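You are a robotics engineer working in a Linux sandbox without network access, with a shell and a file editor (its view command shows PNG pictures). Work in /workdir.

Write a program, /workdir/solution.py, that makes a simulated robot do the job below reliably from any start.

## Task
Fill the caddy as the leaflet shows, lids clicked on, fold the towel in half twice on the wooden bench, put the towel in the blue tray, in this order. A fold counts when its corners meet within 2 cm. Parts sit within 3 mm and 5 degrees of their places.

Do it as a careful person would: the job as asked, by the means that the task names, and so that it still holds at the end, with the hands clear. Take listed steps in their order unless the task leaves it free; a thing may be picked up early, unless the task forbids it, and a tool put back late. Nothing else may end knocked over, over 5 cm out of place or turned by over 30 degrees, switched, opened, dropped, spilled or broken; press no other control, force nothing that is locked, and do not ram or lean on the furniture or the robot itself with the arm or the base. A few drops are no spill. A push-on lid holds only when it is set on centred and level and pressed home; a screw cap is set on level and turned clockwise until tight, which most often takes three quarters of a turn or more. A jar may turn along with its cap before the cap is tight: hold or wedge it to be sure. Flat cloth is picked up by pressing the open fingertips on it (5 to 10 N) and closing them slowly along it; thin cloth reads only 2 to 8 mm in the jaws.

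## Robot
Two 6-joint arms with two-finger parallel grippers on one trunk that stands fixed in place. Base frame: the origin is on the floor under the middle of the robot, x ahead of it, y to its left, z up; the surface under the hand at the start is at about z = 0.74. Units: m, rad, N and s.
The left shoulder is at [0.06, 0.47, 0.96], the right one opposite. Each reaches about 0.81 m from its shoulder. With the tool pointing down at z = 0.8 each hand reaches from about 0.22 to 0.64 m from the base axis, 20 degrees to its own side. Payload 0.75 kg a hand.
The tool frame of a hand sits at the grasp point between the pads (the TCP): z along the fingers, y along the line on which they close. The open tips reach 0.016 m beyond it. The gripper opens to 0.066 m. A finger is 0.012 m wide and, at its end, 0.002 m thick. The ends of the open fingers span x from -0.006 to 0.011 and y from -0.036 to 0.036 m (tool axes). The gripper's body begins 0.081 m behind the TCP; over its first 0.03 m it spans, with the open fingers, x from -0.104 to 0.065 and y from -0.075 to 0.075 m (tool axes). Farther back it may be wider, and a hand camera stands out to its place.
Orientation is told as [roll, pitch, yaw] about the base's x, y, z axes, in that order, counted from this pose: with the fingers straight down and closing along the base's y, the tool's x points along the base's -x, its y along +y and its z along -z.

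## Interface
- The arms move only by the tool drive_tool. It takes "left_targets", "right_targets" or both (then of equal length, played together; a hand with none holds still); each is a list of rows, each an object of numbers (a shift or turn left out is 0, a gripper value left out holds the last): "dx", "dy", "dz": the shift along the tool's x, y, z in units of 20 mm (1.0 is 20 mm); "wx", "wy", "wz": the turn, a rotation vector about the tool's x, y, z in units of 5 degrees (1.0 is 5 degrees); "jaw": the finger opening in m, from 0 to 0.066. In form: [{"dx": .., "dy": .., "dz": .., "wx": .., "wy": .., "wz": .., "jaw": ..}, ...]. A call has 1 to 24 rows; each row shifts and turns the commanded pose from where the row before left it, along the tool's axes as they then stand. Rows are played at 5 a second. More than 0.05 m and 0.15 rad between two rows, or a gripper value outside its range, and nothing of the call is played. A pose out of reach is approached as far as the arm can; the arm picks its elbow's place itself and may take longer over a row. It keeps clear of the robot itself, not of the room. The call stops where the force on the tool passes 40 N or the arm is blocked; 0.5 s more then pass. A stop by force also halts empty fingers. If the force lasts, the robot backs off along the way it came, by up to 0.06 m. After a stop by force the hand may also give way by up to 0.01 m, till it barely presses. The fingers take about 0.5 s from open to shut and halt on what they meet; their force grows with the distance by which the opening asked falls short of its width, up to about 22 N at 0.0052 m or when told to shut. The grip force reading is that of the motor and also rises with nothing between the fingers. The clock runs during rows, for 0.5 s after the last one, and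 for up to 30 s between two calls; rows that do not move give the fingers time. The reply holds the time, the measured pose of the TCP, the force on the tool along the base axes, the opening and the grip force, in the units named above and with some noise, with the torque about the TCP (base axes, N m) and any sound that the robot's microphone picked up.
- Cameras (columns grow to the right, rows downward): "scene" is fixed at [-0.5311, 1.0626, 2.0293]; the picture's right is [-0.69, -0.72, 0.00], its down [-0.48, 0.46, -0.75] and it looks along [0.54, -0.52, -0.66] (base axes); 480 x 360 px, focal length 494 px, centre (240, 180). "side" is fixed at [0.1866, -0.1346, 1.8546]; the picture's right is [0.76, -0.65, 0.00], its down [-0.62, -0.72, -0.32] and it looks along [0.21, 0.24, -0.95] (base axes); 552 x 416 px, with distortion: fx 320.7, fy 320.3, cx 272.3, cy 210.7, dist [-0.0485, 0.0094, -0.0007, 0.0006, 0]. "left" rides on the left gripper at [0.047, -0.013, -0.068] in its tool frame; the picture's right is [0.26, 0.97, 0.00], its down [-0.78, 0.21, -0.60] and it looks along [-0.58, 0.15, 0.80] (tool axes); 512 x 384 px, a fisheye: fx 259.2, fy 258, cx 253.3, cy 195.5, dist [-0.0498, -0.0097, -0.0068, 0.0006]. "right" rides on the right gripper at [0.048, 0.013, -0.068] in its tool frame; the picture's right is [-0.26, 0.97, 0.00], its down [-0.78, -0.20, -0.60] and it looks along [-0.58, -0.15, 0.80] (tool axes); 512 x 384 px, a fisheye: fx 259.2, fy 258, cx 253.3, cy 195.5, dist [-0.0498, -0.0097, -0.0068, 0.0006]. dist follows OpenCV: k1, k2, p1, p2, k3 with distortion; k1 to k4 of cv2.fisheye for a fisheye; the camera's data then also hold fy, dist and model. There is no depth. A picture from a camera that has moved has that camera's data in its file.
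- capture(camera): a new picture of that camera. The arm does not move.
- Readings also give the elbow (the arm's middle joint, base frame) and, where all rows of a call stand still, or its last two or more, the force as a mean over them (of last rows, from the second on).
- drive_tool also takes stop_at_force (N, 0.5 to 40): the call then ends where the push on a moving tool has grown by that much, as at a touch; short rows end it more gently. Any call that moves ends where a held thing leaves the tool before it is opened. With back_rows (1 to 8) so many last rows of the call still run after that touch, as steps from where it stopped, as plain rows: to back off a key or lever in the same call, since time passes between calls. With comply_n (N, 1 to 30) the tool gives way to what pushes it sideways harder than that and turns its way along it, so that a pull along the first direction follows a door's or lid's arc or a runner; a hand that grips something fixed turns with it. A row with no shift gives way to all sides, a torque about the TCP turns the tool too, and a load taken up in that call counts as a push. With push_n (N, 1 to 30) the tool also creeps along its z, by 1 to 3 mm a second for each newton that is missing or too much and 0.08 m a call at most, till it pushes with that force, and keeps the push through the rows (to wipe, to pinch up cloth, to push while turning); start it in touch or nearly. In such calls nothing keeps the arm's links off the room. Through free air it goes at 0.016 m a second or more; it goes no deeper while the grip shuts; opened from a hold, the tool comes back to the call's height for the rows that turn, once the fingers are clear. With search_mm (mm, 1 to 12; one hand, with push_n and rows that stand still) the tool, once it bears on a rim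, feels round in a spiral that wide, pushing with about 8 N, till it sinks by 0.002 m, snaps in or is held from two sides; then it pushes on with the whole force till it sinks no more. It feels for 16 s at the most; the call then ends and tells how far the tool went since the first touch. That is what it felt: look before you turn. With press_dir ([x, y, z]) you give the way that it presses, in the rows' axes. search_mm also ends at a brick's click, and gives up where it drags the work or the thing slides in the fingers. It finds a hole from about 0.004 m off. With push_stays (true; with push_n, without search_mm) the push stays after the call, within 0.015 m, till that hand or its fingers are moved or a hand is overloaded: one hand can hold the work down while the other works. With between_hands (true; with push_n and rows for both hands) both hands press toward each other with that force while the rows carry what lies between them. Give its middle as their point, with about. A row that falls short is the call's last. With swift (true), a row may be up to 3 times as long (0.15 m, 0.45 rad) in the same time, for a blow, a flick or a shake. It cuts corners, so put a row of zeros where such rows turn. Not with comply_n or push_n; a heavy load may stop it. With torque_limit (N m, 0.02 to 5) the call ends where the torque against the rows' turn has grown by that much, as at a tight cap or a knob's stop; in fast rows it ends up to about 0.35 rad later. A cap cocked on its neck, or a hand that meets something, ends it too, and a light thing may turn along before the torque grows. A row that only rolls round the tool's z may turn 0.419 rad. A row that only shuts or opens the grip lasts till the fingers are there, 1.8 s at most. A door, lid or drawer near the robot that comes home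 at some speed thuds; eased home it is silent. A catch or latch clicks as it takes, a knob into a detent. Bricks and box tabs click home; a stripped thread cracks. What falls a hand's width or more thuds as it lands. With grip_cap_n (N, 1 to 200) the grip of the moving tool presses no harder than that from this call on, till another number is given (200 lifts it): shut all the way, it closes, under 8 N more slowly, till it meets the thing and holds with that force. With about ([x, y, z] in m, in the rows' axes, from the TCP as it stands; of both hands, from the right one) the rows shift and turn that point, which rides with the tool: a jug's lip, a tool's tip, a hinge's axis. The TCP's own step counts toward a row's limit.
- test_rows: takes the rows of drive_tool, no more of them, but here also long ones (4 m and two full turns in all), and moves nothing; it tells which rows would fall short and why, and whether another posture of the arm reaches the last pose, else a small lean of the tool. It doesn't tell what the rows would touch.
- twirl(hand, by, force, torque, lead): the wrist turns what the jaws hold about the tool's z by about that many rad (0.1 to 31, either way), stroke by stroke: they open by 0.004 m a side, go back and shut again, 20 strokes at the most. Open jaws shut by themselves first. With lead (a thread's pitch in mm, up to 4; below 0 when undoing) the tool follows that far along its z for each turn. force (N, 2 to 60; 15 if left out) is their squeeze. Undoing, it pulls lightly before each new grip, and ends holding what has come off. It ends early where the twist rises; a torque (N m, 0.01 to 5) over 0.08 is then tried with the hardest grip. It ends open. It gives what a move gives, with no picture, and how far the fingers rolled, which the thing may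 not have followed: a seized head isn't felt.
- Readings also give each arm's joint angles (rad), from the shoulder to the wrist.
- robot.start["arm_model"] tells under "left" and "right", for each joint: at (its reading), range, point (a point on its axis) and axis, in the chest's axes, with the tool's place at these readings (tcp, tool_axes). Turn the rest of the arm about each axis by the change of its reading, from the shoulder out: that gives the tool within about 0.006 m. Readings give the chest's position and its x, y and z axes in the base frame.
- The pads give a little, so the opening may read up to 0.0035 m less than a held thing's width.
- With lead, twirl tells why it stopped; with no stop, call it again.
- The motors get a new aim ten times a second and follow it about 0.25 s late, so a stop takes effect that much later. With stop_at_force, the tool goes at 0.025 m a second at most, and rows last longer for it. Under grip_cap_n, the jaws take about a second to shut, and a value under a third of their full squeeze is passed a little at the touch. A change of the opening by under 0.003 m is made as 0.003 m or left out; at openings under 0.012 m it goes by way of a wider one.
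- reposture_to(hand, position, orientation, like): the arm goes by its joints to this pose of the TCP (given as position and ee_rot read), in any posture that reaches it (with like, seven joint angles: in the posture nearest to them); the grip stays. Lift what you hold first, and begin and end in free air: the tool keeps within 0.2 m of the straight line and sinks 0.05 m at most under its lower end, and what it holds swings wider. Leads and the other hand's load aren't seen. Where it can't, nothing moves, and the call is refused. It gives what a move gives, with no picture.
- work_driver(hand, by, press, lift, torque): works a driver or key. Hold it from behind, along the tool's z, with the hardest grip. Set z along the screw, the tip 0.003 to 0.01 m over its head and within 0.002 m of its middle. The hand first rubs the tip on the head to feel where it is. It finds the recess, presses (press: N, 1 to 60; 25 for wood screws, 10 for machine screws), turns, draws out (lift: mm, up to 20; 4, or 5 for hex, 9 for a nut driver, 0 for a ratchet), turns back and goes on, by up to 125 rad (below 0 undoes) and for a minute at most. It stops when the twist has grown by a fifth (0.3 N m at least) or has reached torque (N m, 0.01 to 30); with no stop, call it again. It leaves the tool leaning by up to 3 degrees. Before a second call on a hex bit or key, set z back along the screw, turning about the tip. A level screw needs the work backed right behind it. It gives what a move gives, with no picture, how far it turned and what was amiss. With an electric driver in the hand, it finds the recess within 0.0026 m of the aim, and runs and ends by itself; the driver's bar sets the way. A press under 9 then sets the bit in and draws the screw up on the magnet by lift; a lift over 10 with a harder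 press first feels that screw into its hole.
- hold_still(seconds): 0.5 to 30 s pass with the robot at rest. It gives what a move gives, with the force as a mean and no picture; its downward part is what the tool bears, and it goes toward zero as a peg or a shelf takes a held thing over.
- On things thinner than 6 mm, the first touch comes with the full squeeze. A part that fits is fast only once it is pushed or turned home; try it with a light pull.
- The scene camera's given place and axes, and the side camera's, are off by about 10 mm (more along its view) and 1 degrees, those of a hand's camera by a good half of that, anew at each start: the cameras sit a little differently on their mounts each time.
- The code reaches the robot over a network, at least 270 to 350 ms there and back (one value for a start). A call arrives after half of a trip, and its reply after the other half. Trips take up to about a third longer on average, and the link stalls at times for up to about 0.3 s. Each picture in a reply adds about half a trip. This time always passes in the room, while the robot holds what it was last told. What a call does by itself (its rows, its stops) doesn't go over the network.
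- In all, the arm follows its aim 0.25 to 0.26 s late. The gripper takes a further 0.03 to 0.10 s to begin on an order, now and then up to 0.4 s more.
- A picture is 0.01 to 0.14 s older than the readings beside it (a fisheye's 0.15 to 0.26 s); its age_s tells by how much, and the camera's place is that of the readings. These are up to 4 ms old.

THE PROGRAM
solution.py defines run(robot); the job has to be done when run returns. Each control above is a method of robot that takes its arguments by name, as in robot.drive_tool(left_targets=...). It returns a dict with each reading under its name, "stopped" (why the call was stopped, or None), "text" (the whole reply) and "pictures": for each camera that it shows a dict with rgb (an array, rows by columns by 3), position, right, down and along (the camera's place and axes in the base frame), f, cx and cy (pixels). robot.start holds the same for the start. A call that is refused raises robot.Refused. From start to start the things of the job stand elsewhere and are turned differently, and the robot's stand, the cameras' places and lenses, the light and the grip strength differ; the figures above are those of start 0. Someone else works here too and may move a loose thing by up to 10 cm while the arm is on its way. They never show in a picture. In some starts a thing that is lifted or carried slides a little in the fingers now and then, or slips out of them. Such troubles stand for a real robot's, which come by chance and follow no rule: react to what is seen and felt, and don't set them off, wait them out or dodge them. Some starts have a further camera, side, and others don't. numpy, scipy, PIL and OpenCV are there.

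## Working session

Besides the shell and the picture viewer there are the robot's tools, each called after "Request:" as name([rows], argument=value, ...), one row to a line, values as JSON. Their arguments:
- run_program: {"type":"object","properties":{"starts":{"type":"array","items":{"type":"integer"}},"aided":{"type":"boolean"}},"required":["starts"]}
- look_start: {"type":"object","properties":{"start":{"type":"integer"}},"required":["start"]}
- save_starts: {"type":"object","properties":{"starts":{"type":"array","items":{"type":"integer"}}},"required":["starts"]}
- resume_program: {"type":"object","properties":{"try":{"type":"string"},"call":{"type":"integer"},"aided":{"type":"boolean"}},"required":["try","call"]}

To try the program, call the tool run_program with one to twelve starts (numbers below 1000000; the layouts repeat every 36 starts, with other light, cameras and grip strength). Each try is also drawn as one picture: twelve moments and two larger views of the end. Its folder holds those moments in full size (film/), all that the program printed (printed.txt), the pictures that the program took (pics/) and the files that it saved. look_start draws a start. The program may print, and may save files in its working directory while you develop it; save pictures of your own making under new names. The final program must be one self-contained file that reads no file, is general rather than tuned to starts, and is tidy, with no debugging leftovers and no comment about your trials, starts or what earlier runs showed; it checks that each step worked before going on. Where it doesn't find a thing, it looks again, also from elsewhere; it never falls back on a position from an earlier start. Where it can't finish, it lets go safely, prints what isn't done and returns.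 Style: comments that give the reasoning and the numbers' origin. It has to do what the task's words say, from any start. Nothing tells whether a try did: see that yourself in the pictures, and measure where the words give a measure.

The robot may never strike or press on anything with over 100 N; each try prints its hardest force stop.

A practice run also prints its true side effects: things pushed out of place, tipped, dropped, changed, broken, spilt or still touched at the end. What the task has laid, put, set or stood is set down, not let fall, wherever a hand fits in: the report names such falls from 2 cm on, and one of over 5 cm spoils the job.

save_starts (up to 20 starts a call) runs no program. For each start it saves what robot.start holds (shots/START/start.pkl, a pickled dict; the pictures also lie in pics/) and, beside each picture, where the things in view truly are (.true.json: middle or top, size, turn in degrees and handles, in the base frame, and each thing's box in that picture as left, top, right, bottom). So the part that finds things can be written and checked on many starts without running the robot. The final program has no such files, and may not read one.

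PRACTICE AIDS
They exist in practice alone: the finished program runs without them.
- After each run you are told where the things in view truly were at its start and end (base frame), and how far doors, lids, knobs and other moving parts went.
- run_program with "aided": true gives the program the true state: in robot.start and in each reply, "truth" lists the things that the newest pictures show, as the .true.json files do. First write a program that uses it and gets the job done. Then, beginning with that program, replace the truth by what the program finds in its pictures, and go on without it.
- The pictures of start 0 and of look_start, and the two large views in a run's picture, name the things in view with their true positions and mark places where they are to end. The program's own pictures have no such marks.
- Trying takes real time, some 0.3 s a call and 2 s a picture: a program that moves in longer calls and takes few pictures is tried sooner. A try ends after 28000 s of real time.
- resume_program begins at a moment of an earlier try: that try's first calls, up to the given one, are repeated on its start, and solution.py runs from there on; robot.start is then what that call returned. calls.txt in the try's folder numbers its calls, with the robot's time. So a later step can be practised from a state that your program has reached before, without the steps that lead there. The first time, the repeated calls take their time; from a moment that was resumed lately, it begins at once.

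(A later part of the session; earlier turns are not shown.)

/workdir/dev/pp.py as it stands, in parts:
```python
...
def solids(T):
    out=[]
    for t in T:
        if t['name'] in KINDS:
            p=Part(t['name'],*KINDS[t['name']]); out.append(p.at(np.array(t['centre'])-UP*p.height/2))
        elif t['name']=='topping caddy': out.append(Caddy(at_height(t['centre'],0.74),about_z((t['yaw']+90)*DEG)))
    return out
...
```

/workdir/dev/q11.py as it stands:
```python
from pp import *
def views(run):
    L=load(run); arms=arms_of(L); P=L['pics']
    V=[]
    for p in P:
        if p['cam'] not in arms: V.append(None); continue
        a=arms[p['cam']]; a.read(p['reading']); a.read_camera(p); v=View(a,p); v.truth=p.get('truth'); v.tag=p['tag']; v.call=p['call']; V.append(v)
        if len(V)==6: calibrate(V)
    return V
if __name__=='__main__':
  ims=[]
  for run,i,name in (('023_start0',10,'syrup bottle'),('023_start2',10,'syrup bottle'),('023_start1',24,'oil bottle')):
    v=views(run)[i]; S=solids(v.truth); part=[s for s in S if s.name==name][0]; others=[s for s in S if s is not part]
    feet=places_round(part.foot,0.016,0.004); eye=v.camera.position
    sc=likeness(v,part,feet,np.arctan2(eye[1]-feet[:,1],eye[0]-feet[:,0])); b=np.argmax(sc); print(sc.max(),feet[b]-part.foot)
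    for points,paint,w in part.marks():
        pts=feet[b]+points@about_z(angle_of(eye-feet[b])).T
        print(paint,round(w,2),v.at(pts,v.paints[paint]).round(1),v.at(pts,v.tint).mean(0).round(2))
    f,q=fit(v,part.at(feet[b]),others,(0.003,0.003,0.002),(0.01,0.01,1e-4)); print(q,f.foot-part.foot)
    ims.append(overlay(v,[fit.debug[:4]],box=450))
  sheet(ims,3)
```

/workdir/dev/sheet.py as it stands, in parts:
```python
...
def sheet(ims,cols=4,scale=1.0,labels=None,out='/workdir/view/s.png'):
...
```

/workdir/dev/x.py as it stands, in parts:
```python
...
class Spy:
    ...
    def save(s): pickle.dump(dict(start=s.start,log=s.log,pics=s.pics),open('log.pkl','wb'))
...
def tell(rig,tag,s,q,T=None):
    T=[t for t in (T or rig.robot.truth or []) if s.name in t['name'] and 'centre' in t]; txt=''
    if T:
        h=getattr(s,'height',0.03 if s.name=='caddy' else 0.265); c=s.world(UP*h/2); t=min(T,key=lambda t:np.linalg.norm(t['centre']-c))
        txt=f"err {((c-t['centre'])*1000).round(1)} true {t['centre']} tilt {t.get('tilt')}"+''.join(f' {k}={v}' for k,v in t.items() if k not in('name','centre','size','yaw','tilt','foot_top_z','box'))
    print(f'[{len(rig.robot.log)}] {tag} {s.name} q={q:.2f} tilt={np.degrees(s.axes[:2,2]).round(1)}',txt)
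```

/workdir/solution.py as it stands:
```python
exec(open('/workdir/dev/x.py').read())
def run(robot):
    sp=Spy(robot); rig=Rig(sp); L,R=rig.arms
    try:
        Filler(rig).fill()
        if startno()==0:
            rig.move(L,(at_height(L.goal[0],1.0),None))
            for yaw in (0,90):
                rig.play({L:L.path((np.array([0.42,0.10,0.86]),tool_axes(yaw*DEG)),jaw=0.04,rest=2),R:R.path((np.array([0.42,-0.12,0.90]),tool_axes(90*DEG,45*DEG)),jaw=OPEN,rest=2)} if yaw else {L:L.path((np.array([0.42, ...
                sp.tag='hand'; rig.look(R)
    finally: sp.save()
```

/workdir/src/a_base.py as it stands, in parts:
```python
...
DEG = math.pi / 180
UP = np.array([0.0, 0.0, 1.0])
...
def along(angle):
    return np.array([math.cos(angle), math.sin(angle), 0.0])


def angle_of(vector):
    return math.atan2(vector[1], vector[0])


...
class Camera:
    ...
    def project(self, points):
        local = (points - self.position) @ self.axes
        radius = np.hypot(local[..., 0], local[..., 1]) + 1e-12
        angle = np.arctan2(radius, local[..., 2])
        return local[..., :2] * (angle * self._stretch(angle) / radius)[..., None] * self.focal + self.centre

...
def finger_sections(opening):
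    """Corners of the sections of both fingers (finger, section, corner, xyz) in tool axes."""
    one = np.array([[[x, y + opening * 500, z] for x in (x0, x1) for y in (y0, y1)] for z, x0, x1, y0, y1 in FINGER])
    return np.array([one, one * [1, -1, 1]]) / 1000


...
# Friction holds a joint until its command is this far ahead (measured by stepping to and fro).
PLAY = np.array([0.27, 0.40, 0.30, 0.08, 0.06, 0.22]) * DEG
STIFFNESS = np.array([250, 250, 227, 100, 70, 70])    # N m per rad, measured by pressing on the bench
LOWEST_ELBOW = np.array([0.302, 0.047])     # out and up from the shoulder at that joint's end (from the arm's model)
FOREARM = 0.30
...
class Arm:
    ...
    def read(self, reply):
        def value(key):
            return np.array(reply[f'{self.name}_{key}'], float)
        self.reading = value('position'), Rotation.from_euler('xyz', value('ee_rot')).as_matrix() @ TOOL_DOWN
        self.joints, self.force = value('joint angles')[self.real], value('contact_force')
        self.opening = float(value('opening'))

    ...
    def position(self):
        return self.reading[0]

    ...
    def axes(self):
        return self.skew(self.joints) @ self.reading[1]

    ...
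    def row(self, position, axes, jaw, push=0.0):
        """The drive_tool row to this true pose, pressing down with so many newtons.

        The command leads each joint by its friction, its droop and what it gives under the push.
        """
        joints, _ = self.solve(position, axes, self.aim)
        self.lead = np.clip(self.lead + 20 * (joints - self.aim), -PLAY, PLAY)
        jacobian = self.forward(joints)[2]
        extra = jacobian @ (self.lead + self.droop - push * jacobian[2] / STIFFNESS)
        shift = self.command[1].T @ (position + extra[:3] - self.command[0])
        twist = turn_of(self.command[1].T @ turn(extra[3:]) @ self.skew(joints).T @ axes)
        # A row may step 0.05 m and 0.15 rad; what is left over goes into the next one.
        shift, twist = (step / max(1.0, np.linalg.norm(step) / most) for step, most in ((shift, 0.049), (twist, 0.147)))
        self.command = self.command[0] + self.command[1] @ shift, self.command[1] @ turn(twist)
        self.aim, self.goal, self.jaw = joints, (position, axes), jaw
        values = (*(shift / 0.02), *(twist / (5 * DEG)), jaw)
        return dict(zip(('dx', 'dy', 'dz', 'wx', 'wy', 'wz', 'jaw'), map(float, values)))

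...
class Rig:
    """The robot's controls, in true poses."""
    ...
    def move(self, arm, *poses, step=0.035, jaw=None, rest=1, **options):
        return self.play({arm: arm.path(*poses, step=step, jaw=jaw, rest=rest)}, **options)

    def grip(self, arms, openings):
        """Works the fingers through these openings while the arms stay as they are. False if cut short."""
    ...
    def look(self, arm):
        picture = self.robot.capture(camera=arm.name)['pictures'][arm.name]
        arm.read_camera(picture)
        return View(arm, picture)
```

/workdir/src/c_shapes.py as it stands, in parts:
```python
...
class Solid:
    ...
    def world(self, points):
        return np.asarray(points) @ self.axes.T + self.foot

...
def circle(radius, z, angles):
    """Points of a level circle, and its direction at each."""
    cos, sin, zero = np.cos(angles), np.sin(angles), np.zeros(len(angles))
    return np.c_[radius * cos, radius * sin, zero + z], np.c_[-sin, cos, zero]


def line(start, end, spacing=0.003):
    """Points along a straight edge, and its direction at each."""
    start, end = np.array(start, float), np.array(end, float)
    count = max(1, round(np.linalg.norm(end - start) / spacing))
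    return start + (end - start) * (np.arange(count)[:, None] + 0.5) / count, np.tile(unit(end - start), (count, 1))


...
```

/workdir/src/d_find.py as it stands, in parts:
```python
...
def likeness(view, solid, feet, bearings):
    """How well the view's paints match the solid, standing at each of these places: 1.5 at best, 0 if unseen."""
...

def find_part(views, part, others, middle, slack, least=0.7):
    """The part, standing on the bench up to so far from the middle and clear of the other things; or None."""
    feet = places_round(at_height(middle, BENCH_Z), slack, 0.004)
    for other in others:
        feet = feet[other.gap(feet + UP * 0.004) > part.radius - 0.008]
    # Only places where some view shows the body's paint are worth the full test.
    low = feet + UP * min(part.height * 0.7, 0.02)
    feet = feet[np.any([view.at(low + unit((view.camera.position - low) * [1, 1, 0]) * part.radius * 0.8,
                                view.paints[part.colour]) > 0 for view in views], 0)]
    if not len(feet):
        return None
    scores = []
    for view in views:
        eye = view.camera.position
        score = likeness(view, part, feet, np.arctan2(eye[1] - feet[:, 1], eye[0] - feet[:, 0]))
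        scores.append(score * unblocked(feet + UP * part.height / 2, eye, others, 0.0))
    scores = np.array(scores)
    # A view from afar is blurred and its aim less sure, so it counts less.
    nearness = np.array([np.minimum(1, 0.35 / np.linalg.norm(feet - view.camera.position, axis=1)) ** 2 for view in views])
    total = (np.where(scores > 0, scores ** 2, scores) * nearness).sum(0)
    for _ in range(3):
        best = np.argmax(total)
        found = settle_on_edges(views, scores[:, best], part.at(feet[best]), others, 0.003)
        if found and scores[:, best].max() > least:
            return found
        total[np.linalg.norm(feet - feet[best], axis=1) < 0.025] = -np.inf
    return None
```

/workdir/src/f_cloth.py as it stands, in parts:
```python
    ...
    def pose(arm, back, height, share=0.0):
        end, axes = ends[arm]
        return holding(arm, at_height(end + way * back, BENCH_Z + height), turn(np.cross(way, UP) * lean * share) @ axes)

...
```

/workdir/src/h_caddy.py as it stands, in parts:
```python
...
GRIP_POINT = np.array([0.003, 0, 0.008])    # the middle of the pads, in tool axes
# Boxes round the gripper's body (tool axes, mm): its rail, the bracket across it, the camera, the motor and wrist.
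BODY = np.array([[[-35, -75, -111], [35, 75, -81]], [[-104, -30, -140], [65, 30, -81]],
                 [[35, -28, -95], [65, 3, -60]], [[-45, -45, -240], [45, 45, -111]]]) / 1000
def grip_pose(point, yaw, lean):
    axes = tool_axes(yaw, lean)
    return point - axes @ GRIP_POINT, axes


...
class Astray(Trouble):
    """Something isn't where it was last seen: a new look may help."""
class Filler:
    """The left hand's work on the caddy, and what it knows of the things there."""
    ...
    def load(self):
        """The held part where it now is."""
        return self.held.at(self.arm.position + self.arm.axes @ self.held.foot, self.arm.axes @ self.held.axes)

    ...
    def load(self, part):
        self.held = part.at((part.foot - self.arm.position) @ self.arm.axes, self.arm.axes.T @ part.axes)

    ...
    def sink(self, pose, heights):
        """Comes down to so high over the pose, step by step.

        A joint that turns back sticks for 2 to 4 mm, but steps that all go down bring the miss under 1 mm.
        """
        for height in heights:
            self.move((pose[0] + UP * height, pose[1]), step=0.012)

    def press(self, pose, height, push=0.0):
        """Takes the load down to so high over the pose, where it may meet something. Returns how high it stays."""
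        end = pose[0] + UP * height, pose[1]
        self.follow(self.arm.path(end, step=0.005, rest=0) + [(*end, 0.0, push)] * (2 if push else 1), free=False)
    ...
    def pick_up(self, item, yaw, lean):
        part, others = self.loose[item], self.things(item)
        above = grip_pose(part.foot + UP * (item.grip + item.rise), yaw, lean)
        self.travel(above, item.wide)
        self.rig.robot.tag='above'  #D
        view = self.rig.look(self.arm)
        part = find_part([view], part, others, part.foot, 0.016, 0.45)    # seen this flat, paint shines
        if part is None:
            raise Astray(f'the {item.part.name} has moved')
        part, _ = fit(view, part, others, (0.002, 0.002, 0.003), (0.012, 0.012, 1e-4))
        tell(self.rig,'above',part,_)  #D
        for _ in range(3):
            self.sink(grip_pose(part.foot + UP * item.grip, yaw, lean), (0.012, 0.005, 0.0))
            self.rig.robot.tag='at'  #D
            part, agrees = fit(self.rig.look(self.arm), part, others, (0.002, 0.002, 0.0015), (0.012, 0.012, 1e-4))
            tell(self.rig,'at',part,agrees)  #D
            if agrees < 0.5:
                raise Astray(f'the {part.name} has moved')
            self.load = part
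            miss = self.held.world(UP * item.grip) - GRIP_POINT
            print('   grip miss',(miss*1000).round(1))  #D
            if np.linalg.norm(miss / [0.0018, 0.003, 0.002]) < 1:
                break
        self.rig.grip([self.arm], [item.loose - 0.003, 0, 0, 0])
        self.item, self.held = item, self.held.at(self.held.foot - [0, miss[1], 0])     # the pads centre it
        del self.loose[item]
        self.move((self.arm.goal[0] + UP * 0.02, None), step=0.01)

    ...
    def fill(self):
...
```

```bash
cd /workdir/dev; cat > q17.py <<'EOF'
from q11 import *
rng=np.random.default_rng(0)
for run in sys.argv[1:]:
    V=views(run); out=[]
    for v in V:
        if v is None or v.tag!='above': continue
        S=solids(v.truth); tip=v.reading[0]
        P=[s for s in S if s.name!='caddy']
        if not P: continue
        part=min(P,key=lambda s:np.linalg.norm((s.foot-tip)[:2])); others=[s for s in S if s is not part]
        if np.linalg.norm((part.foot-tip)[:2])>0.03: continue
        def test(p,oth):
            f,q=fit(v,p,oth,(0.005,0.005,0.003),(0.012,0.012,1e-4)); eye=v.camera.position
            return q,likeness(v,f,f.foot[None],np.array([angle_of(eye-f.foot)]))[0],f
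        g=[test(part.at(part.foot+np.r_[rng.normal(size=2)*0.003,0]),others) for _ in range(3)]
        b=[test(part.at(part.foot+along(rng.uniform(0,6.3))*rng.uniform(0.025,0.06)),others) for _ in range(6)]
        b=[x for x in b if np.linalg.norm(x[2].foot-g[0][2].foot)>0.004]
        print(run,part.name,'lean',round(np.degrees(np.arccos(-v.axes[2,2]))),'good',[(round(x[0],2),round(x[1],2)) for x in g].__repr__().replace('np.float64',''),'spread',round(np.ptp([x[2].foot for x in g],axis=0).max()*1000,1),'bad max',np.max([x[:2] for x in b],0).round(2))
EOF
python q17.py 031_start0 031_start5 031_start28 025_start1 | tr -d '()'
```

```text
031_start0 syrup bottle lean 14 good [0.78, np.float320.94, 0.79, np.float320.94, 0.79, np.float320.94] spread 0.0 bad max [0.25 0.17]
031_start0 syrup bottle lean 14 good [0.74, np.float320.94, 0.73, np.float320.94, 0.75, np.float320.94] spread 0.1 bad max [ 0.3  -0.06]
031_start0 oil bottle lean 14 good [0.86, np.float321.26, 0.85, np.float321.26, 0.85, np.float321.26] spread 0.0 bad max [0.35 0.18]
031_start0 sugar shaker lean 15 good [0.87, np.float321.48, 0.88, np.float321.49, 0.88, np.float321.49] spread 0.0 bad max [0.28 0.58]
031_start0 cocoa shaker lean 14 good [0.71, np.float321.11, 0.71, np.float321.11, 0.73, np.float321.11] spread 0.0 bad max [0.17 0.21]
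031_start0 bottle lid lean 14 good [0.94, np.float321.5, 0.92, np.float321.5, 0.94, np.float321.5] spread 0.0 bad max [ 0.21 -0.25]
031_start0 bottle lid lean 15 good [0.98, np.float321.5, 1.0, np.float321.5, 0.98, np.float321.5] spread 0.0 bad max [0.35 0.42]
031_start0 shaker lid lean 15 good [1.0, np.float321.5, 1.0, np.float321.5, 1.0, np.float321.5] spread 0.1 bad max [0.18 1.37]
031_start0 shaker lid lean 44 good [0.98, np.float321.5, 0.98, np.float321.5, 1.0, np.float321.5] spread 0.0 bad max [0.53 1.33]
031_start0 shaker lid lean 15 good [1.0, np.float321.5, 1.0, np.float321.5, 1.0, np.float321.5] spread 0.0 bad max [ 0.28 -0.56]
031_start0 shaker lid lean 15 good [1.0, np.float321.5, 1.0, np.float321.5, 1.0, np.float321.5] spread 0.1 bad max [0.25 0.66]
031_start5 syrup bottle lean 49 good [0.69, np.float320.59, 0.68, np.float320.59, 0.71, np.float320.59] spread 0.2 bad max [0.22 0.36]
031_start5 syrup bottle lean 50 good [0.76, np.float320.39, 0.76, np.float320.39, 0.74, np.float320.39] spread 0.1 bad max [0.25 0.12]
031_start5 syrup bottle lean 49 good [0.69, np.float320.43, 0.72, np.float320.42, 0.73, np.float320.42] spread 0.2 bad max [0.23 0.08]
031_start5 syrup bottle lean 49 good [0.78, np.float320.4, 0.78, np.float320.4, 0.77, np.float320.41] spread 0.2 bad max [0.29 0.54]
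031_start5 syrup bottle lean 49 good [0.75, np.float320.39, 0.76, np.float320.39, 0.76, np.float320.39] spread 0.4 bad max [0.31 0.54]
031_start5 syrup bottle lean 49 good [0.78, np.float320.39, 0.79, np.float320.39, 0.78, np.float320.39] spread 0.1 bad max [0.34 0.54]
031_start5 syrup bottle lean 50 good [0.71, np.float320.37, 0.72, np.float320.38, 0.72, np.float320.38] spread 0.2 bad max [0.22 0.  ]
031_start5 syrup bottle lean 49 good [0.84, np.float320.35, 0.82, np.float320.35, 0.84, np.float320.35] spread 0.2 bad max [0.32 0.08]
031_start28 syrup bottle lean 14 good [0.87, np.float321.4, 0.85, np.float321.41, 0.86, np.float321.41] spread 0.1 bad max [0.36 0.4 ]
031_start28 oil bottle lean 14 good [0.94, np.float321.38, 0.94, np.float321.38, 0.94, np.float321.38] spread 0.0 bad max [0.43 0.04]
031_start28 sugar shaker lean 14 good [0.83, np.float321.42, 0.83, np.float321.42, 0.84, np.float321.42] spread 0.0 bad max [0.39 0.58]
031_start28 cocoa shaker lean 14 good [0.77, np.float321.18, 0.76, np.float321.18, 0.77, np.float321.18] spread 0.0 bad max [0.32 0.96]
031_start28 bottle lid lean 1 good [0.79, np.float320.74, 0.81, np.float320.76, 0.85, np.float320.75] spread 0.4 bad max [ 0.4  -0.42]
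031_start28 bottle lid lean 15 good [0.93, np.float321.5, 0.89, np.float321.5, 0.89, np.float321.5] spread 0.1 bad max [ 0.54 -0.35]
031_start28 shaker lid lean 15 good [1.0, np.float321.5, 1.0, np.float321.5, 1.0, np.float321.5] spread 0.0 bad max [0.36 1.01]
031_start28 shaker lid lean 44 good [1.0, np.float321.5, 1.0, np.float321.5, 1.0, np.float321.5] spread 0.0 bad max [ 0.42 -0.02]
031_start28 shaker lid lean 15 good [0.98, np.float321.5, 0.98, np.float321.5, 0.98, np.float321.5] spread 0.0 bad max [0.44 0.81]
025_start1 syrup bottle lean 39 good [0.77, np.float321.29, 0.77, np.float321.29, 0.77, np.float321.29] spread 0.1 bad max [0.27 0.04]
025_start1 oil bottle lean 13 good [0.87, np.float321.5, 0.87, np.float321.5, 0.86, np.float321.5] spread 0.1 bad max [ 0.33 -0.22]
025_start1 sugar shaker lean 15 good [0.83, np.float321.5, 0.83, np.float321.5, 0.86, np.float321.5] spread 0.0 bad max [0.27 0.64]
025_start1 cocoa shaker lean 14 good [0.72, np.float321.49, 0.73, np.float321.48, 0.74, np.float321.48] spread 0.1 bad max [0.4  0.69]
025_start1 bottle lid lean 15 good [0.94, np.float321.5, 0.94, np.float321.5, 0.96, np.float321.5] spread 0.0 bad max [0.33 0.1 ]
025_start1 bottle lid lean 14 good [0.94, np.float321.5, 0.96, np.float321.5, 0.93, np.float321.5] spread 0.2 bad max [ 0.31 -0.6 ]
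025_start1 shaker lid lean 15 good [1.0, np.float321.5, 1.0, np.float321.5, 1.0, np.float321.5] spread 0.1 bad max [0.31 1.47]
025_start1 shaker lid lean 14 good [0.94, np.float321.5, 0.94, np.float321.5, 0.92, np.float321.5] spread 0.0 bad max [ 0.22 -0.35]
```

```bash
cd /workdir/dev; cat > q18.py <<'EOF'
from q11 import *
L=load('031_start0'); V=views('031_start0'); ims=[]
for p,v in zip(L['pics'],V):
    if p['tag']!='hand': continue
    a=V[0].arm; a.read(p['reading']); pos,ax=a.position,a.axes
    sc=5; lo=np.array([170,140]); im=cv2.resize(v.rgb[140:380,170:410],None,fx=sc*0.6,fy=sc*0.6,interpolation=cv2.INTER_CUBIC); im=(255*(im/255.)**0.55).astype(np.uint8); sc*=0.6
    P=lambda pts:((v.camera.project(pos+pts@ax.T)-lo+0.5)*sc).astype(int)
    for k,(b0,b1) in enumerate(BODY):
        C=np.array([[x,y,z] for x in(b0[0],b1[0]) for y in(b0[1],b1[1]) for z in (b0[2],b1[2])]); q=P(C)
        for i in range(8):
            for j in range(i):
                if bin(i^j).count('1')==1: cv2.line(im,tuple(q[i]),tuple(q[j]),[(255,0,0),(0,255,0),(0,0,255),(255,0,255)][k],1)
    for q in P(finger_sections(a.opening).reshape(-1,3)): cv2.circle(im,tuple(q),2,(255,255,0),-1)
    ims.append(im)
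sheet(ims,2)
EOF
python q18.py
```

```text
(no output)
```

View /workdir/view/s.png

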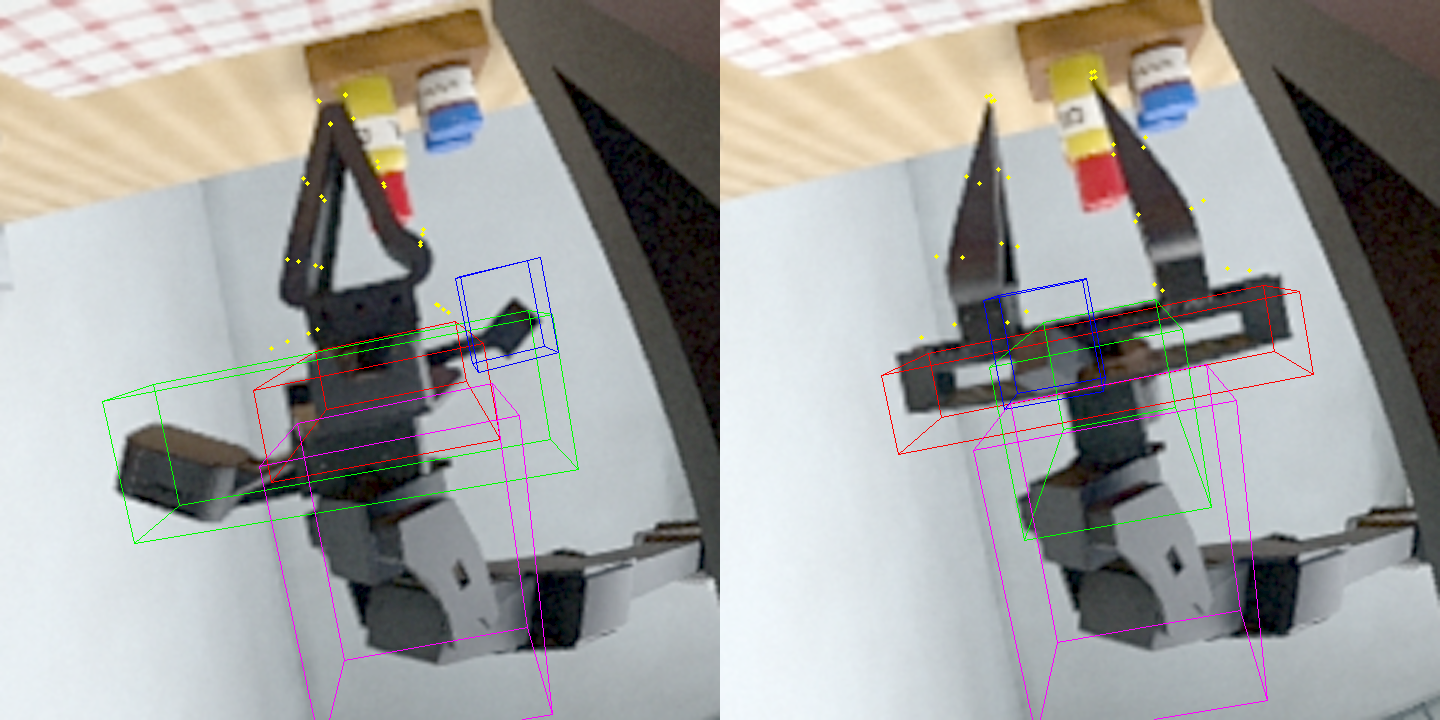

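```bash
cd /workdir; python - <<'EOF'
p='src/h_caddy.py'; s=open(p).read()
s=s.replace("BODY = np.array([[[-35, -75, -111], [35, 75, -81]],","BODY = np.array([[[-30, -75, -111], [30, 75, -74]],")
a=s.index("        view = self.rig.look(self.arm)\n        part = find_part([view]"); b=s.index("        self.rig.grip([self.arm], [item.loose - 0.003")
s=s[:a]+'''        view = self.rig.look(self.arm)
        part, agrees = max((fit(view, part, others, (slack, slack, 0.003), (0.012, 0.012, 1e-4)) for slack in (0.004, 0.008)),
                           key=lambda pair: pair[1])
        tell(self.rig,'above',part,agrees)  #D
        if agrees < 0.58:   # two thirds or more of a part's edges show where it is, half at most where it isn't
            raise Astray(f'the {part.name} has moved')
        for heights in ((0.012, 0.005, 0.0), (0.025, 0.012, 0.005, 0.0), (0.025, 0.012, 0.005, 0.0)):
            self.sink(grip_pose(part.foot + UP * item.grip, yaw, lean), heights)
            self.rig.robot.tag='at'  #D
            part, agrees = fit(self.rig.look(self.arm), part, others, (0.002, 0.002, 0.0015), (0.012, 0.012, 1e-4))
            tell(self.rig,'at',part,agrees)  #D
            if agrees < 0.5:
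                raise Astray(f'the {part.name} has moved')
            self.load = part
            miss = self.held.world(UP * item.grip) - GRIP_POINT
            print('   grip miss',(miss*1000).round(1))  #D
            if (np.abs(miss) < [0.002, 0.0035, 0.0028]).all():
                break
        else:
            raise Astray(f'the fingers do not get round the {part.name}')
'''+s[b:]
s=s.replace('''        for height in heights:
            self.move((pose[0] + UP * height, pose[1]), step=0.012)
''','''        for height in heights:
            for _ in range(3):
                self.move((pose[0] + UP * height, pose[1]), step=0.012)
                if self.arm.position[2] < pose[0][2] + height * 1.2 + 0.0018:
                    break
''')
open(p,'w').write(s)
p='src/d_find.py'; s=open(p).read()
s=s.replace("slack, least=0.7):","slack):").replace("scores[:, best].max() > least:","scores[:, best].max() > 0.7:")
open(p,'w').write(s)
p='src/a_base.py'; s=open(p).read()
s=s.replace('''PLAY = np.array([0.27, 0.40, 0.30, 0.08, 0.06, 0.22]) * DEG
''','''PLAY = np.array([0.27, 0.40, 0.30, 0.08, 0.06, 0.22]) * DEG
SHOULDER_PLAY = 1.25 * DEG      # for each metre of reach, as the shoulder's friction grows with its load
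''')
s=s.replace('''        self.lead = np.clip(self.lead + 20 * (joints - self.aim), -PLAY, PLAY)
''','''        play = np.maximum(PLAY, np.eye(6)[1] * SHOULDER_PLAY * math.hypot(*(position - self.shoulder)[:2]))
        self.lead = np.clip(self.lead + 20 * (joints - self.aim), -play, play)
''')
open(p,'w').write(s)
EOF
cat > dev/sol_parts.py <<'EOF'
exec(open('/workdir/dev/x.py').read())
def run(robot):
    sp=Spy(robot); rig=Rig(sp)
    try: Filler(rig).fill()
    except Trouble as e: print('Trouble',e)
    finally: sp.save()
EOF
cp dev/sol_parts.py solution.py; df -h /workdir | tail -1; du -sh runs
```

```text
/dev/vda        252G  6.5G   75G   8% /
4.3G	runs
```

Request:
run_program(starts=[5,18,30,34,6,21,32,27,11,4], aided=true)

```text
start 5: the program ran to its end; ended at 455 s after 264 calls; force stops 0; side effects: none; picture: runs/032_start5/film.png
truly, at the start (base frame, m): topping caddy middle [0.326, 0.36, 0.755], turned -92.0 degrees; syrup bottle middle [0.797, 0.372, 0.799], turned -175.0 degrees; oil bottle middle [0.639, 0.44, 0.799], turned 38.0 degrees; sugar shaker middle [0.671, 0.339, 0.772], turned 57.0 degrees; cocoa shaker middle [0.341, 0.502, 0.772], turned 148.0 degrees; bottle lid middle [0.447, 0.574, 0.757], turned -73.0 degrees; bottle lid middle [0.656, 0.53, 0.757], turned 168.0 degrees; shaker lid middle [0.504, 0.312, 0.747], turned 3.0 degrees; shaker lid middle [0.553, 0.389, 0.747], turned 26.0 degrees; towel middle [0.402, 0.053, 0.741], its own corners [[0.232, -0.177, 0.741], [0.55, -0.186, 0.741], [0.565, 0.275, 0.741], [0.248, 0.284, 0.743]], 100% lying open; wooden bench top [0.56, 0.05, 0.74], turned -90.0 degrees; blue tray top [0.415, -0.315, 0.745], turned -90.0 degrees; blue tray middle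 [0.415, -0.315, 0.755], turned -90.0 degrees
truly, at the end (base frame, m): topping caddy middle [0.326, 0.36, 0.755], turned -92.0 degrees; syrup bottle middle [0.357, 0.39, 0.807], turned 131.0 degrees; oil bottle middle [0.357, 0.329, 0.807], turned 69.0 degrees; sugar shaker middle [0.297, 0.392, 0.78], turned 73.0 degrees; cocoa shaker middle [0.294, 0.331, 0.78], turned 175.0 degrees; bottle lid middle [0.357, 0.39, 0.854], turned -80.0 degrees; bottle lid middle [0.357, 0.329, 0.854], turned 159.0 degrees; shaker lid middle [0.294, 0.331, 0.811], turned 17.0 degrees; shaker lid middle [0.297, 0.392, 0.811], turned 34.0 degrees; towel middle [0.402, 0.053, 0.741], its own corners [[0.232, -0.177, 0.741], [0.55, -0.186, 0.741], [0.565, 0.275, 0.741], [0.248, 0.284, 0.743]], 100% lying open; wooden bench top [0.56, 0.05, 0.74], turned -90.0 degrees; blue tray top [0.415, -0.315, 0.745], turned -90.0 degrees; blue tray middle [0.415, -0.315, 0.755], turned -90.0 degrees

start 18: the program ran to its end; ended at 502 s after 293 calls; force stops 0; side effects: none; picture: runs/032_start18/film.png
truly, at the start (base frame, m): topping caddy middle [0.435, 0.334, 0.755], turned -86.0 degrees; syrup bottle middle [0.592, 0.48, 0.799], turned 63.0 degrees; oil bottle middle [0.637, 0.365, 0.799], turned -122.0 degrees; sugar shaker middle [0.791, 0.429, 0.772], turned -93.0 degrees; cocoa shaker middle [0.504, 0.49, 0.772], turned 132.0 degrees; bottle lid middle [0.651, 0.255, 0.757], turned 74.0 degrees; bottle lid middle [0.749, 0.311, 0.757], turned -79.0 degrees; shaker lid middle [0.563, 0.359, 0.747], turned -31.0 degrees; shaker lid middle [0.359, 0.503, 0.747], turned -33.0 degrees; towel middle [0.47, 0.021, 0.741], its own corners [[0.309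, -0.215, 0.741], [0.626, -0.213, 0.741], [0.625, 0.249, 0.741], [0.308, 0.246, 0.743]], 100% lying open; wooden bench top [0.61, 0.0, 0.74], turned -90.0 degrees; blue tray top [0.465, -0.365, 0.745], turned -90.0 degrees; blue tray middle [0.465, -0.365, 0.755], turned -90.0 degrees
truly, at the end (base frame, m): topping caddy middle [0.435, 0.334, 0.755], turned -86.0 degrees; syrup bottle middle [0.463, 0.367, 0.807], turned 65.0 degrees; oil bottle middle [0.466, 0.305, 0.807], turned -78.0 degrees; sugar shaker middle [0.403, 0.363, 0.78], turned -147.0 degrees; cocoa shaker middle [0.405, 0.301, 0.78], turned 163.0 degrees; bottle lid middle [0.463, 0.367, 0.854], turned 98.0 degrees; bottle lid middle [0.466, 0.305, 0.854], turned -113.0 degrees; shaker lid middle [0.403, 0.363, 0.811], turned 64.0 degrees; shaker lid middle [0.405, 0.301, 0.811], turned -7.0 degrees; towel middle [0.47, 0.021, 0.741], its own corners [[0.309, -0.215, 0.741], [0.626, -0.213, 0.741], [0.625, 0.249, 0.741], [0.308, 0.246, 0.743]], 100% lying open; wooden bench top [0.61, 0.0, 0.74], turned -90.0 degrees; blue tray top [0.465, -0.365, 0.745], turned -90.0 degrees; blue tray middle [0.465, -0.365, 0.755], turned -90.0 degrees

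start 30: the program ran to its end; ended at 410 s after 231 calls; force stops 0; side effects: none; picture: runs/032_start30/film.png
truly, at the start (base frame, m): topping caddy middle [0.368, 0.389, 0.755], turned -124.0 degrees; syrup bottle middle [0.573, 0.321, 0.799], turned 126.0 degrees; oil bottle middle [0.389, 0.575, 0.799], turned 29.0 degrees; sugar shaker middle [0.624, 0.617, 0.772], turned 21.0 degrees; cocoa shaker middle [0.744, 0.36, 0.772], turned -74.0 degrees; bottle lid middle [0.617, 0.438, 0.757], turned -2.0 degrees; bottle lid middle [0.524, 0.43, 0.757], turned 34.0 degrees; shaker lid middle [0.682, 0.288, 0.747], turned -2.0 degrees; shaker lid middle [0.705, 0.45, 0.747], turned -22.0 degrees; towel middle [0.432, 0.06, 0.741], its own corners [[0.271, -0.176, 0.741], [0.588, -0.174, 0.741], [0.587, 0.287, 0.741], [0.27, 0.285, 0.743]], 100% lying open; wooden bench top [0.56, 0.05, 0.74], turned -90.0 degrees; blue tray top [0.415, -0.315, 0.745], turned -90.0 degrees; blue tray middle [0.415, -0.315, 0.755], turned -90.0 degrees
truly, at the end (base frame, m): topping caddy middle [0.368, 0.389, 0.755], turned -125.0 degrees; syrup bottle middle [0.411, 0.398, 0.807], turned 107.0 degrees; oil bottle middle [0.376, 0.345, 0.807], turned 7.0 degrees; sugar shaker middle [0.36, 0.433, 0.78], turned -26.0 degrees; cocoa shaker middle [0.325, 0.382, 0.78], turned -19.0 degrees; bottle lid middle [0.376, 0.345, 0.854], turned -33.0 degrees; bottle lid middle [0.411, 0.398, 0.854], turned 25.0 degrees; shaker lid middle [0.325, 0.382, 0.811], turned -20.0 degrees; shaker lid middle [0.36, 0.433, 0.811], turned -53.0 degrees; towel middle [0.432, 0.06, 0.741], its own corners [[0.271, -0.176, 0.741], [0.588, -0.174, 0.741], [0.587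, 0.287, 0.741], [0.27, 0.285, 0.743]], 100% lying open; wooden bench top [0.56, 0.05, 0.74], turned -90.0 degrees; blue tray top [0.415, -0.315, 0.745], turned -90.0 degrees; blue tray middle [0.415, -0.315, 0.755], turned -90.0 degrees; topping set leaflet middle [0.776, -0.01, 0.873], turned -94.0 degrees

start 34: the program ran to its end; ended at 1187 s after 720 calls; force stops 0; side effects: none; picture: runs/032_start34/film.png
truly, at the start (base frame, m): topping caddy middle [0.395, 0.346, 0.755], turned 76.0 degrees; syrup bottle middle [0.476, 0.505, 0.799], turned -70.0 degrees; oil bottle middle [0.538, 0.354, 0.799], turned -31.0 degrees; sugar shaker middle [0.375, 0.506, 0.772], turned -129.0 degrees; cocoa shaker middle [0.64, 0.266, 0.772], turned -133.0 degrees; bottle lid middle [0.552, 0.496, 0.757], turned -105.0 degrees; bottle lid middle [0.656, 0.453, 0.757], turned 50.0 degrees; shaker lid middle [0.558, 0.268, 0.747], turned -76.0 degrees; shaker lid middle [0.731, 0.332, 0.747], turned -95.0 degrees; towel middle [0.502, 0.004, 0.741], its own corners [[0.336, -0.229, 0.741], [0.654, -0.233, 0.741], [0.661, 0.229, 0.741], [0.344, 0.232, 0.743]], 100% lying open; wooden bench top [0.61, 0.0, 0.74], turned -90.0 degrees; blue tray top [0.465, -0.365, 0.745], turned -90.0 degrees; blue tray middle [0.465, -0.365, 0.755], turned -90.0 degrees
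truly, at the end (base frame, m): topping caddy middle [0.395, 0.345, 0.755], turned 76.0 degrees; syrup bottle middle [0.357, 0.323, 0.807], turned 99.0 degrees; oil bottle middle [0.372, 0.382, 0.807], turned -178.0 degrees; sugar shaker middle [0.417, 0.308, 0.78], turned 62.0 degrees; cocoa shaker middle [0.433, 0.367, 0.78], turned 83.0 degrees; bottle lid middle [0.372, 0.382, 0.854], turned 40.0 degrees; bottle lid middle [0.357, 0.323, 0.854], turned -140.0 degrees; shaker lid middle [0.417, 0.308, 0.811], turned 124.0 degrees; shaker lid middle [0.455, 0.444, 0.747], turned -104.0 degrees; towel middle [0.502, 0.004, 0.741], its own corners [[0.336, -0.229, 0.741], [0.654, -0.233, 0.741], [0.661, 0.229, 0.741], [0.344, 0.232, 0.743]], 100% lying open; wooden bench top [0.61, 0.0, 0.74], turned -90.0 degrees; blue tray top [0.465, -0.365, 0.745], turned -90.0 degrees; blue tray middle [0.465, -0.365, 0.755], turned -90.0 degrees

start 6: the program ran to its end; ended at 441 s after 253 calls; force stops 0; side effects: none; picture: runs/032_start6/film.png
truly, at the start (base frame, m): topping caddy middle [0.337, 0.37, 0.755], turned -92.0 degrees; syrup bottle middle [0.439, 0.573, 0.799], turned 39.0 degrees; oil bottle middle [0.773, 0.398, 0.799], turned -78.0 degrees; sugar shaker middle [0.636, 0.378, 0.772], turned 166.0 degrees; cocoa shaker middle [0.462, 0.465, 0.772], turned -72.0 degrees; bottle lid middle [0.442, 0.341, 0.757], turned 148.0 degrees; bottle lid middle [0.468, 0.402, 0.757], turned -90.0 degrees; shaker lid middle [0.526, 0.35, 0.747], turned -95.0 degrees; shaker lid middle [0.64, 0.475, 0.747], turned -62.0 degrees; towel middle [0.452, 0.054, 0.741], its own corners [[0.286, -0.179, 0.741], [0.604, -0.183, 0.741],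 [0.611, 0.279, 0.741], [0.294, 0.282, 0.743]], 100% lying open; wooden bench top [0.56, 0.05, 0.74], turned -90.0 degrees; blue tray top [0.415, -0.315, 0.745], turned -90.0 degrees; blue tray middle [0.415, -0.315, 0.755], turned -90.0 degrees
truly, at the end (base frame, m): topping caddy middle [0.337, 0.37, 0.755], turned -92.0 degrees; syrup bottle middle [0.369, 0.401, 0.807], turned 22.0 degrees; oil bottle middle [0.366, 0.339, 0.807], turned -94.0 degrees; sugar shaker middle [0.306, 0.402, 0.78], turned 169.0 degrees; cocoa shaker middle [0.305, 0.341, 0.78], turned -42.0 degrees; bottle lid middle [0.366, 0.339, 0.854], turned -65.0 degrees; bottle lid middle [0.369, 0.401, 0.854], turned -133.0 degrees; shaker lid middle [0.306, 0.402, 0.811], turned -82.0 degrees; shaker lid middle [0.305, 0.341, 0.811], turned -64.0 degrees; towel middle [0.452, 0.054, 0.741], its own corners [[0.286, -0.179, 0.741], [0.604, -0.183, 0.741], [0.611, 0.279, 0.741], [0.294, 0.282, 0.743]], 100% lying open; wooden bench top [0.56, 0.05, 0.74], turned -90.0 degrees; blue tray top [0.415, -0.315, 0.745], turned -90.0 degrees; blue tray middle [0.415, -0.315, 0.755], turned -90.0 degrees

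start 21: the program ran to its end; ended at 372 s after 212 calls; force stops 0; side effects: none; picture: runs/032_start21/film.png
truly, at the start (base frame, m): topping caddy middle [0.328, 0.406, 0.755], turned -91.0 degrees; syrup bottle middle [0.544, 0.368, 0.799], turned -47.0 degrees; oil bottle middle [0.64, 0.46, 0.799], turned 159.0 degrees; sugar shaker middle [0.55, 0.467, 0.772], turned 106.0 degrees; cocoa shaker middle [0.403, 0.569, 0.772], turned 111.0 degrees; bottle lid middle [0.44, 0.465, 0.757], turned -128.0 degrees; bottle lid middle [0.281, 0.536, 0.757], turned -169.0 degrees; shaker lid middle [0.443, 0.333, 0.747], turned 66.0 degrees; shaker lid middle [0.735, 0.344, 0.747], turned 88.0 degrees; towel middle [0.452, 0.054, 0.741], its own corners [[0.286, -0.179, 0.741], [0.604, -0.183, 0.741], [0.611, 0.279, 0.741], [0.294, 0.282, 0.743]], 100% lying open; wooden bench top [0.56, 0.05, 0.74], turned -90.0 degrees; blue tray top [0.415, -0.315, 0.745], turned -90.0 degrees; blue tray middle [0.415, -0.315, 0.755], turned -90.0 degrees
truly, at the end (base frame, m): topping caddy middle [0.329, 0.407, 0.755], turned -91.0 degrees; syrup bottle middle [0.36, 0.438, 0.807], turned -36.0 degrees; oil bottle middle [0.358, 0.376, 0.807], turned -169.0 degrees; sugar shaker middle [0.298, 0.439, 0.78], turned 130.0 degrees; cocoa shaker middle [0.297, 0.377, 0.78], turned 124.0 degrees; bottle lid middle [0.36, 0.438, 0.854], turned -38.0 degrees; bottle lid middle [0.358, 0.376, 0.854], turned -146.0 degrees; shaker lid middle [0.298, 0.439, 0.811], turned 85.0 degrees; shaker lid middle [0.297, 0.377, 0.811], turned 149.0 degrees; towel middle [0.452, 0.054, 0.741], its own corners [[0.286, -0.179, 0.741], [0.604, -0.183, 0.741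], [0.611, 0.279, 0.741], [0.294, 0.282, 0.743]], 100% lying open; wooden bench top [0.56, 0.05, 0.74], turned -90.0 degrees; blue tray top [0.415, -0.315, 0.745], turned -90.0 degrees; blue tray middle [0.415, -0.315, 0.755], turned -90.0 degrees

start 32: the program ran to its end; ended at 413 s after 258 calls; force stops 0; side effects: none; picture: runs/032_start32/film.png
truly, at the start (base frame, m): topping caddy middle [0.311, 0.373, 0.755], turned -95.0 degrees; syrup bottle middle [0.446, 0.565, 0.799], turned -163.0 degrees; oil bottle middle [0.513, 0.332, 0.799], turned 123.0 degrees; sugar shaker middle [0.475, 0.464, 0.772], turned -64.0 degrees; cocoa shaker middle [0.673, 0.308, 0.772], turned -139.0 degrees; bottle lid middle [0.584, 0.611, 0.757], turned 112.0 degrees; bottle lid middle [0.359, 0.524, 0.757], turned -80.0 degrees; shaker lid middle [0.594, 0.398, 0.747], turned -36.0 degrees; shaker lid middle [0.42, 0.377, 0.747], turned 96.0 degrees; towel middle [0.452, 0.054, 0.741], its own corners [[0.286, -0.179, 0.741], [0.604, -0.183, 0.741], [0.611, 0.279, 0.741], [0.294, 0.282, 0.743]], 100% lying open; wooden bench top [0.56, 0.05, 0.74], turned -90.0 degrees; blue tray top [0.415, -0.315, 0.745], turned -90.0 degrees; blue tray middle [0.415, -0.315, 0.755], turned -90.0 degrees; topping set leaflet middle [0.784, 0.045, 0.873], turned -93.0 degrees
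truly, at the end (base frame, m): topping caddy middle [0.311, 0.372, 0.755], turned -95.0 degrees; syrup bottle middle [0.343, 0.4, 0.807], turned 178.0 degrees; oil bottle middle [0.339, 0.338, 0.807], turned 165.0 degrees; sugar shaker middle [0.282, 0.404, 0.78], turned -68.0 degrees; cocoa shaker middle [0.276, 0.344, 0.78], turned -108.0 degrees; bottle lid middle [0.343, 0.4, 0.854], turned 101.0 degrees; bottle lid middle [0.339, 0.338, 0.854], turned -96.0 degrees; shaker lid middle [0.282, 0.404, 0.811], turned -34.0 degrees; shaker lid middle [0.276, 0.344, 0.811], turned 66.0 degrees; towel middle [0.452, 0.054, 0.741], its own corners [[0.286, -0.179, 0.741], [0.604, -0.183, 0.741], [0.611, 0.279, 0.741], [0.294, 0.282, 0.743]], 100% lying open; wooden bench top [0.56, 0.05, 0.74], turned -90.0 degrees; blue tray top [0.415, -0.315, 0.745], turned -90.0 degrees; blue tray middle [0.415, -0.315, 0.755], turned -90.0 degrees

start 27: the program ran to its end; ended at 629 s after 342 calls; force stops 0; side effects: oil bottle lid is still touched; picture: runs/032_start27/film.png
truly, at the start (base frame, m): topping caddy middle [0.274, 0.355, 0.755], turned -92.0 degrees; syrup bottle middle [0.676, 0.338, 0.799], turned -69.0 degrees; oil bottle middle [0.294, 0.467, 0.799], turned -145.0 degrees; sugar shaker middle [0.663, 0.256, 0.772], turned -96.0 degrees; cocoa shaker middle [0.612, 0.525, 0.772], turned 117.0 degrees; bottle lid middle [0.546, 0.45, 0.757], turned 2.0 degrees; bottle lid middle [0.733, 0.297, 0.757], turned -2.0 degrees; shaker lid middle [0.398, 0.367, 0.747], turned -124.0 degrees; shaker lid middle [0.56, 0.326, 0.747], turned -148.0 degrees; towel middle [0.455, 0.017, 0.741], its own corners [[0.285, -0.212, 0.741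], [0.601, -0.223, 0.741], [0.617, 0.237, 0.747], [0.302, 0.248, 0.743]], 100% lying open; wooden bench top [0.51, 0.0, 0.74], turned -90.0 degrees; blue tray top [0.365, -0.365, 0.745], turned -90.0 degrees; topping set leaflet middle [0.709, -0.003, 0.873], turned -90.0 degrees; blue tray middle [0.365, -0.365, 0.755], turned -90.0 degrees
truly, at the end (base frame, m): topping caddy middle [0.274, 0.356, 0.755], turned -92.0 degrees; syrup bottle middle [0.306, 0.386, 0.807], turned -59.0 degrees; oil bottle middle [0.304, 0.325, 0.807], turned -117.0 degrees; sugar shaker middle [0.245, 0.389, 0.78], turned -118.0 degrees; cocoa shaker middle [0.243, 0.327, 0.78], turned 139.0 degrees; bottle lid middle [0.306, 0.386, 0.854], turned 2.0 degrees; bottle lid middle [0.307, 0.329, 1.017], turned 32.0 degrees; shaker lid middle [0.398, 0.367, 0.747], turned -124.0 degrees; shaker lid middle [0.56, 0.326, 0.747], turned -148.0 degrees; towel middle [0.455, 0.017, 0.741], its own corners [[0.285, -0.212, 0.741], [0.601, -0.223, 0.741], [0.618, 0.237, 0.747], [0.302, 0.248, 0.743]], 100% lying open; wooden bench top [0.51, 0.0, 0.74], turned -90.0 degrees; blue tray top [0.365, -0.365, 0.745], turned -90.0 degrees; blue tray middle [0.365, -0.365, 0.755], turned -90.0 degrees; topping set leaflet middle [0.71, -0.004, 0.873], turned -90.0 degrees

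start 11: the program ran to its end; ended at 407 s after 236 calls; force stops 0; side effects: none; picture: runs/032_start11/film.png
truly, at the start (base frame, m): topping caddy middle [0.332, 0.395, 0.755], turned -107.0 degrees; syrup bottle middle [0.571, 0.603, 0.799], turned 38.0 degrees; oil bottle middle [0.457, 0.571, 0.799], turned 133.0 degrees; sugar shaker middle [0.752, 0.38, 0.772], turned -169.0 degrees; cocoa shaker middle [0.62, 0.339, 0.772], turned 77.0 degrees; bottle lid middle [0.458, 0.346, 0.757], turned 145.0 degrees; bottle lid middle [0.357, 0.581, 0.757], turned 43.0 degrees; shaker lid middle [0.52, 0.402, 0.747], turned -9.0 degrees; shaker lid middle [0.547, 0.507, 0.747], turned -1.0 degrees; towel middle [0.422, 0.062, 0.741], its own corners [[0.271, -0.181, 0.741], [0.588, -0.165, 0.741], [0.567, 0.296, 0.741], [0.251, 0.281, 0.743]], 100% lying open; wooden bench top [0.56, 0.05, 0.74], turned -90.0 degrees; blue tray top [0.415, -0.315, 0.745], turned -90.0 degrees; blue tray middle [0.415, -0.315, 0.755], turned -90.0 degrees
truly, at the end (base frame, m): topping caddy middle [0.332, 0.397, 0.755], turned -107.0 degrees; syrup bottle middle [0.37, 0.419, 0.807], turned 6.0 degrees; oil bottle middle [0.352, 0.359, 0.807], turned 130.0 degrees; sugar shaker middle [0.31, 0.436, 0.78], turned 152.0 degrees; cocoa shaker middle [0.293, 0.377, 0.78], turned 104.0 degrees; bottle lid middle [0.37, 0.419, 0.854], turned 87.0 degrees; bottle lid middle [0.352, 0.359, 0.854], turned 26.0 degrees; shaker lid middle [0.293, 0.377, 0.811], turned -17.0 degrees; shaker lid middle [0.31, 0.436, 0.811], turned -21.0 degrees; towel middle [0.422, 0.062, 0.741], its own corners [[0.271, -0.181, 0.741], [0.588, -0.165, 0.741], [0.567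, 0.296, 0.741], [0.251, 0.281, 0.743]], 100% lying open; wooden bench top [0.56, 0.05, 0.74], turned -90.0 degrees; blue tray top [0.415, -0.315, 0.745], turned -90.0 degrees; blue tray middle [0.415, -0.315, 0.755], turned -90.0 degrees

start 4: the program ran to its end; ended at 427 s after 245 calls; force stops 0; side effects: none; picture: runs/032_start4/film.png
truly, at the start (base frame, m): topping caddy middle [0.308, 0.408, 0.755], turned -85.0 degrees; syrup bottle middle [0.538, 0.469, 0.799], turned 88.0 degrees; oil bottle middle [0.344, 0.547, 0.799], turned 67.0 degrees; sugar shaker middle [0.419, 0.569, 0.772], turned -48.0 degrees; cocoa shaker middle [0.753, 0.49, 0.772], turned -7.0 degrees; bottle lid middle [0.438, 0.406, 0.757], turned -171.0 degrees; bottle lid middle [0.62, 0.515, 0.757], turned -66.0 degrees; shaker lid middle [0.526, 0.317, 0.747], turned -124.0 degrees; shaker lid middle [0.595, 0.349, 0.747], turned 77.0 degrees; towel middle [0.41, 0.055, 0.741], its own corners [[0.234, -0.171, 0.741], [0.551, -0.188, 0.741], [0.579, 0.273, 0.741], [0.262, 0.29, 0.743]], 100% lying open; wooden bench top [0.56, 0.05, 0.74], turned -90.0 degrees; blue tray top [0.415, -0.315, 0.745], turned -90.0 degrees; blue tray middle [0.415, -0.315, 0.755], turned -90.0 degrees
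truly, at the end (base frame, m): topping caddy middle [0.307, 0.409, 0.755], turned -85.0 degrees; syrup bottle middle [0.335, 0.443, 0.807], turned 94.0 degrees; oil bottle middle [0.341, 0.382, 0.807], turned 87.0 degrees; sugar shaker middle [0.273, 0.438, 0.78], turned -28.0 degrees; cocoa shaker middle [0.279, 0.376, 0.78], turned 37.0 degrees; bottle lid middle [0.335, 0.443, 0.854], turned -104.0 degrees; bottle lid middle [0.341, 0.382, 0.854], turned -68.0 degrees; shaker lid middle [0.279, 0.376, 0.811], turned -100.0 degrees; shaker lid middle [0.273, 0.438, 0.811], turned 94.0 degrees; towel middle [0.41, 0.055, 0.741], its own corners [[0.234, -0.171, 0.741], [0.551, -0.188, 0.741], [0.579, 0.273, 0.741], [0.262, 0.29, 0.743]], 100% lying open; wooden bench top [0.56, 0.05, 0.74], turned -90.0 degrees; blue tray top [0.415, -0.315, 0.745], turned -90.0 degrees; blue tray middle [0.415, -0.315, 0.755], turned -90.0 degrees
```

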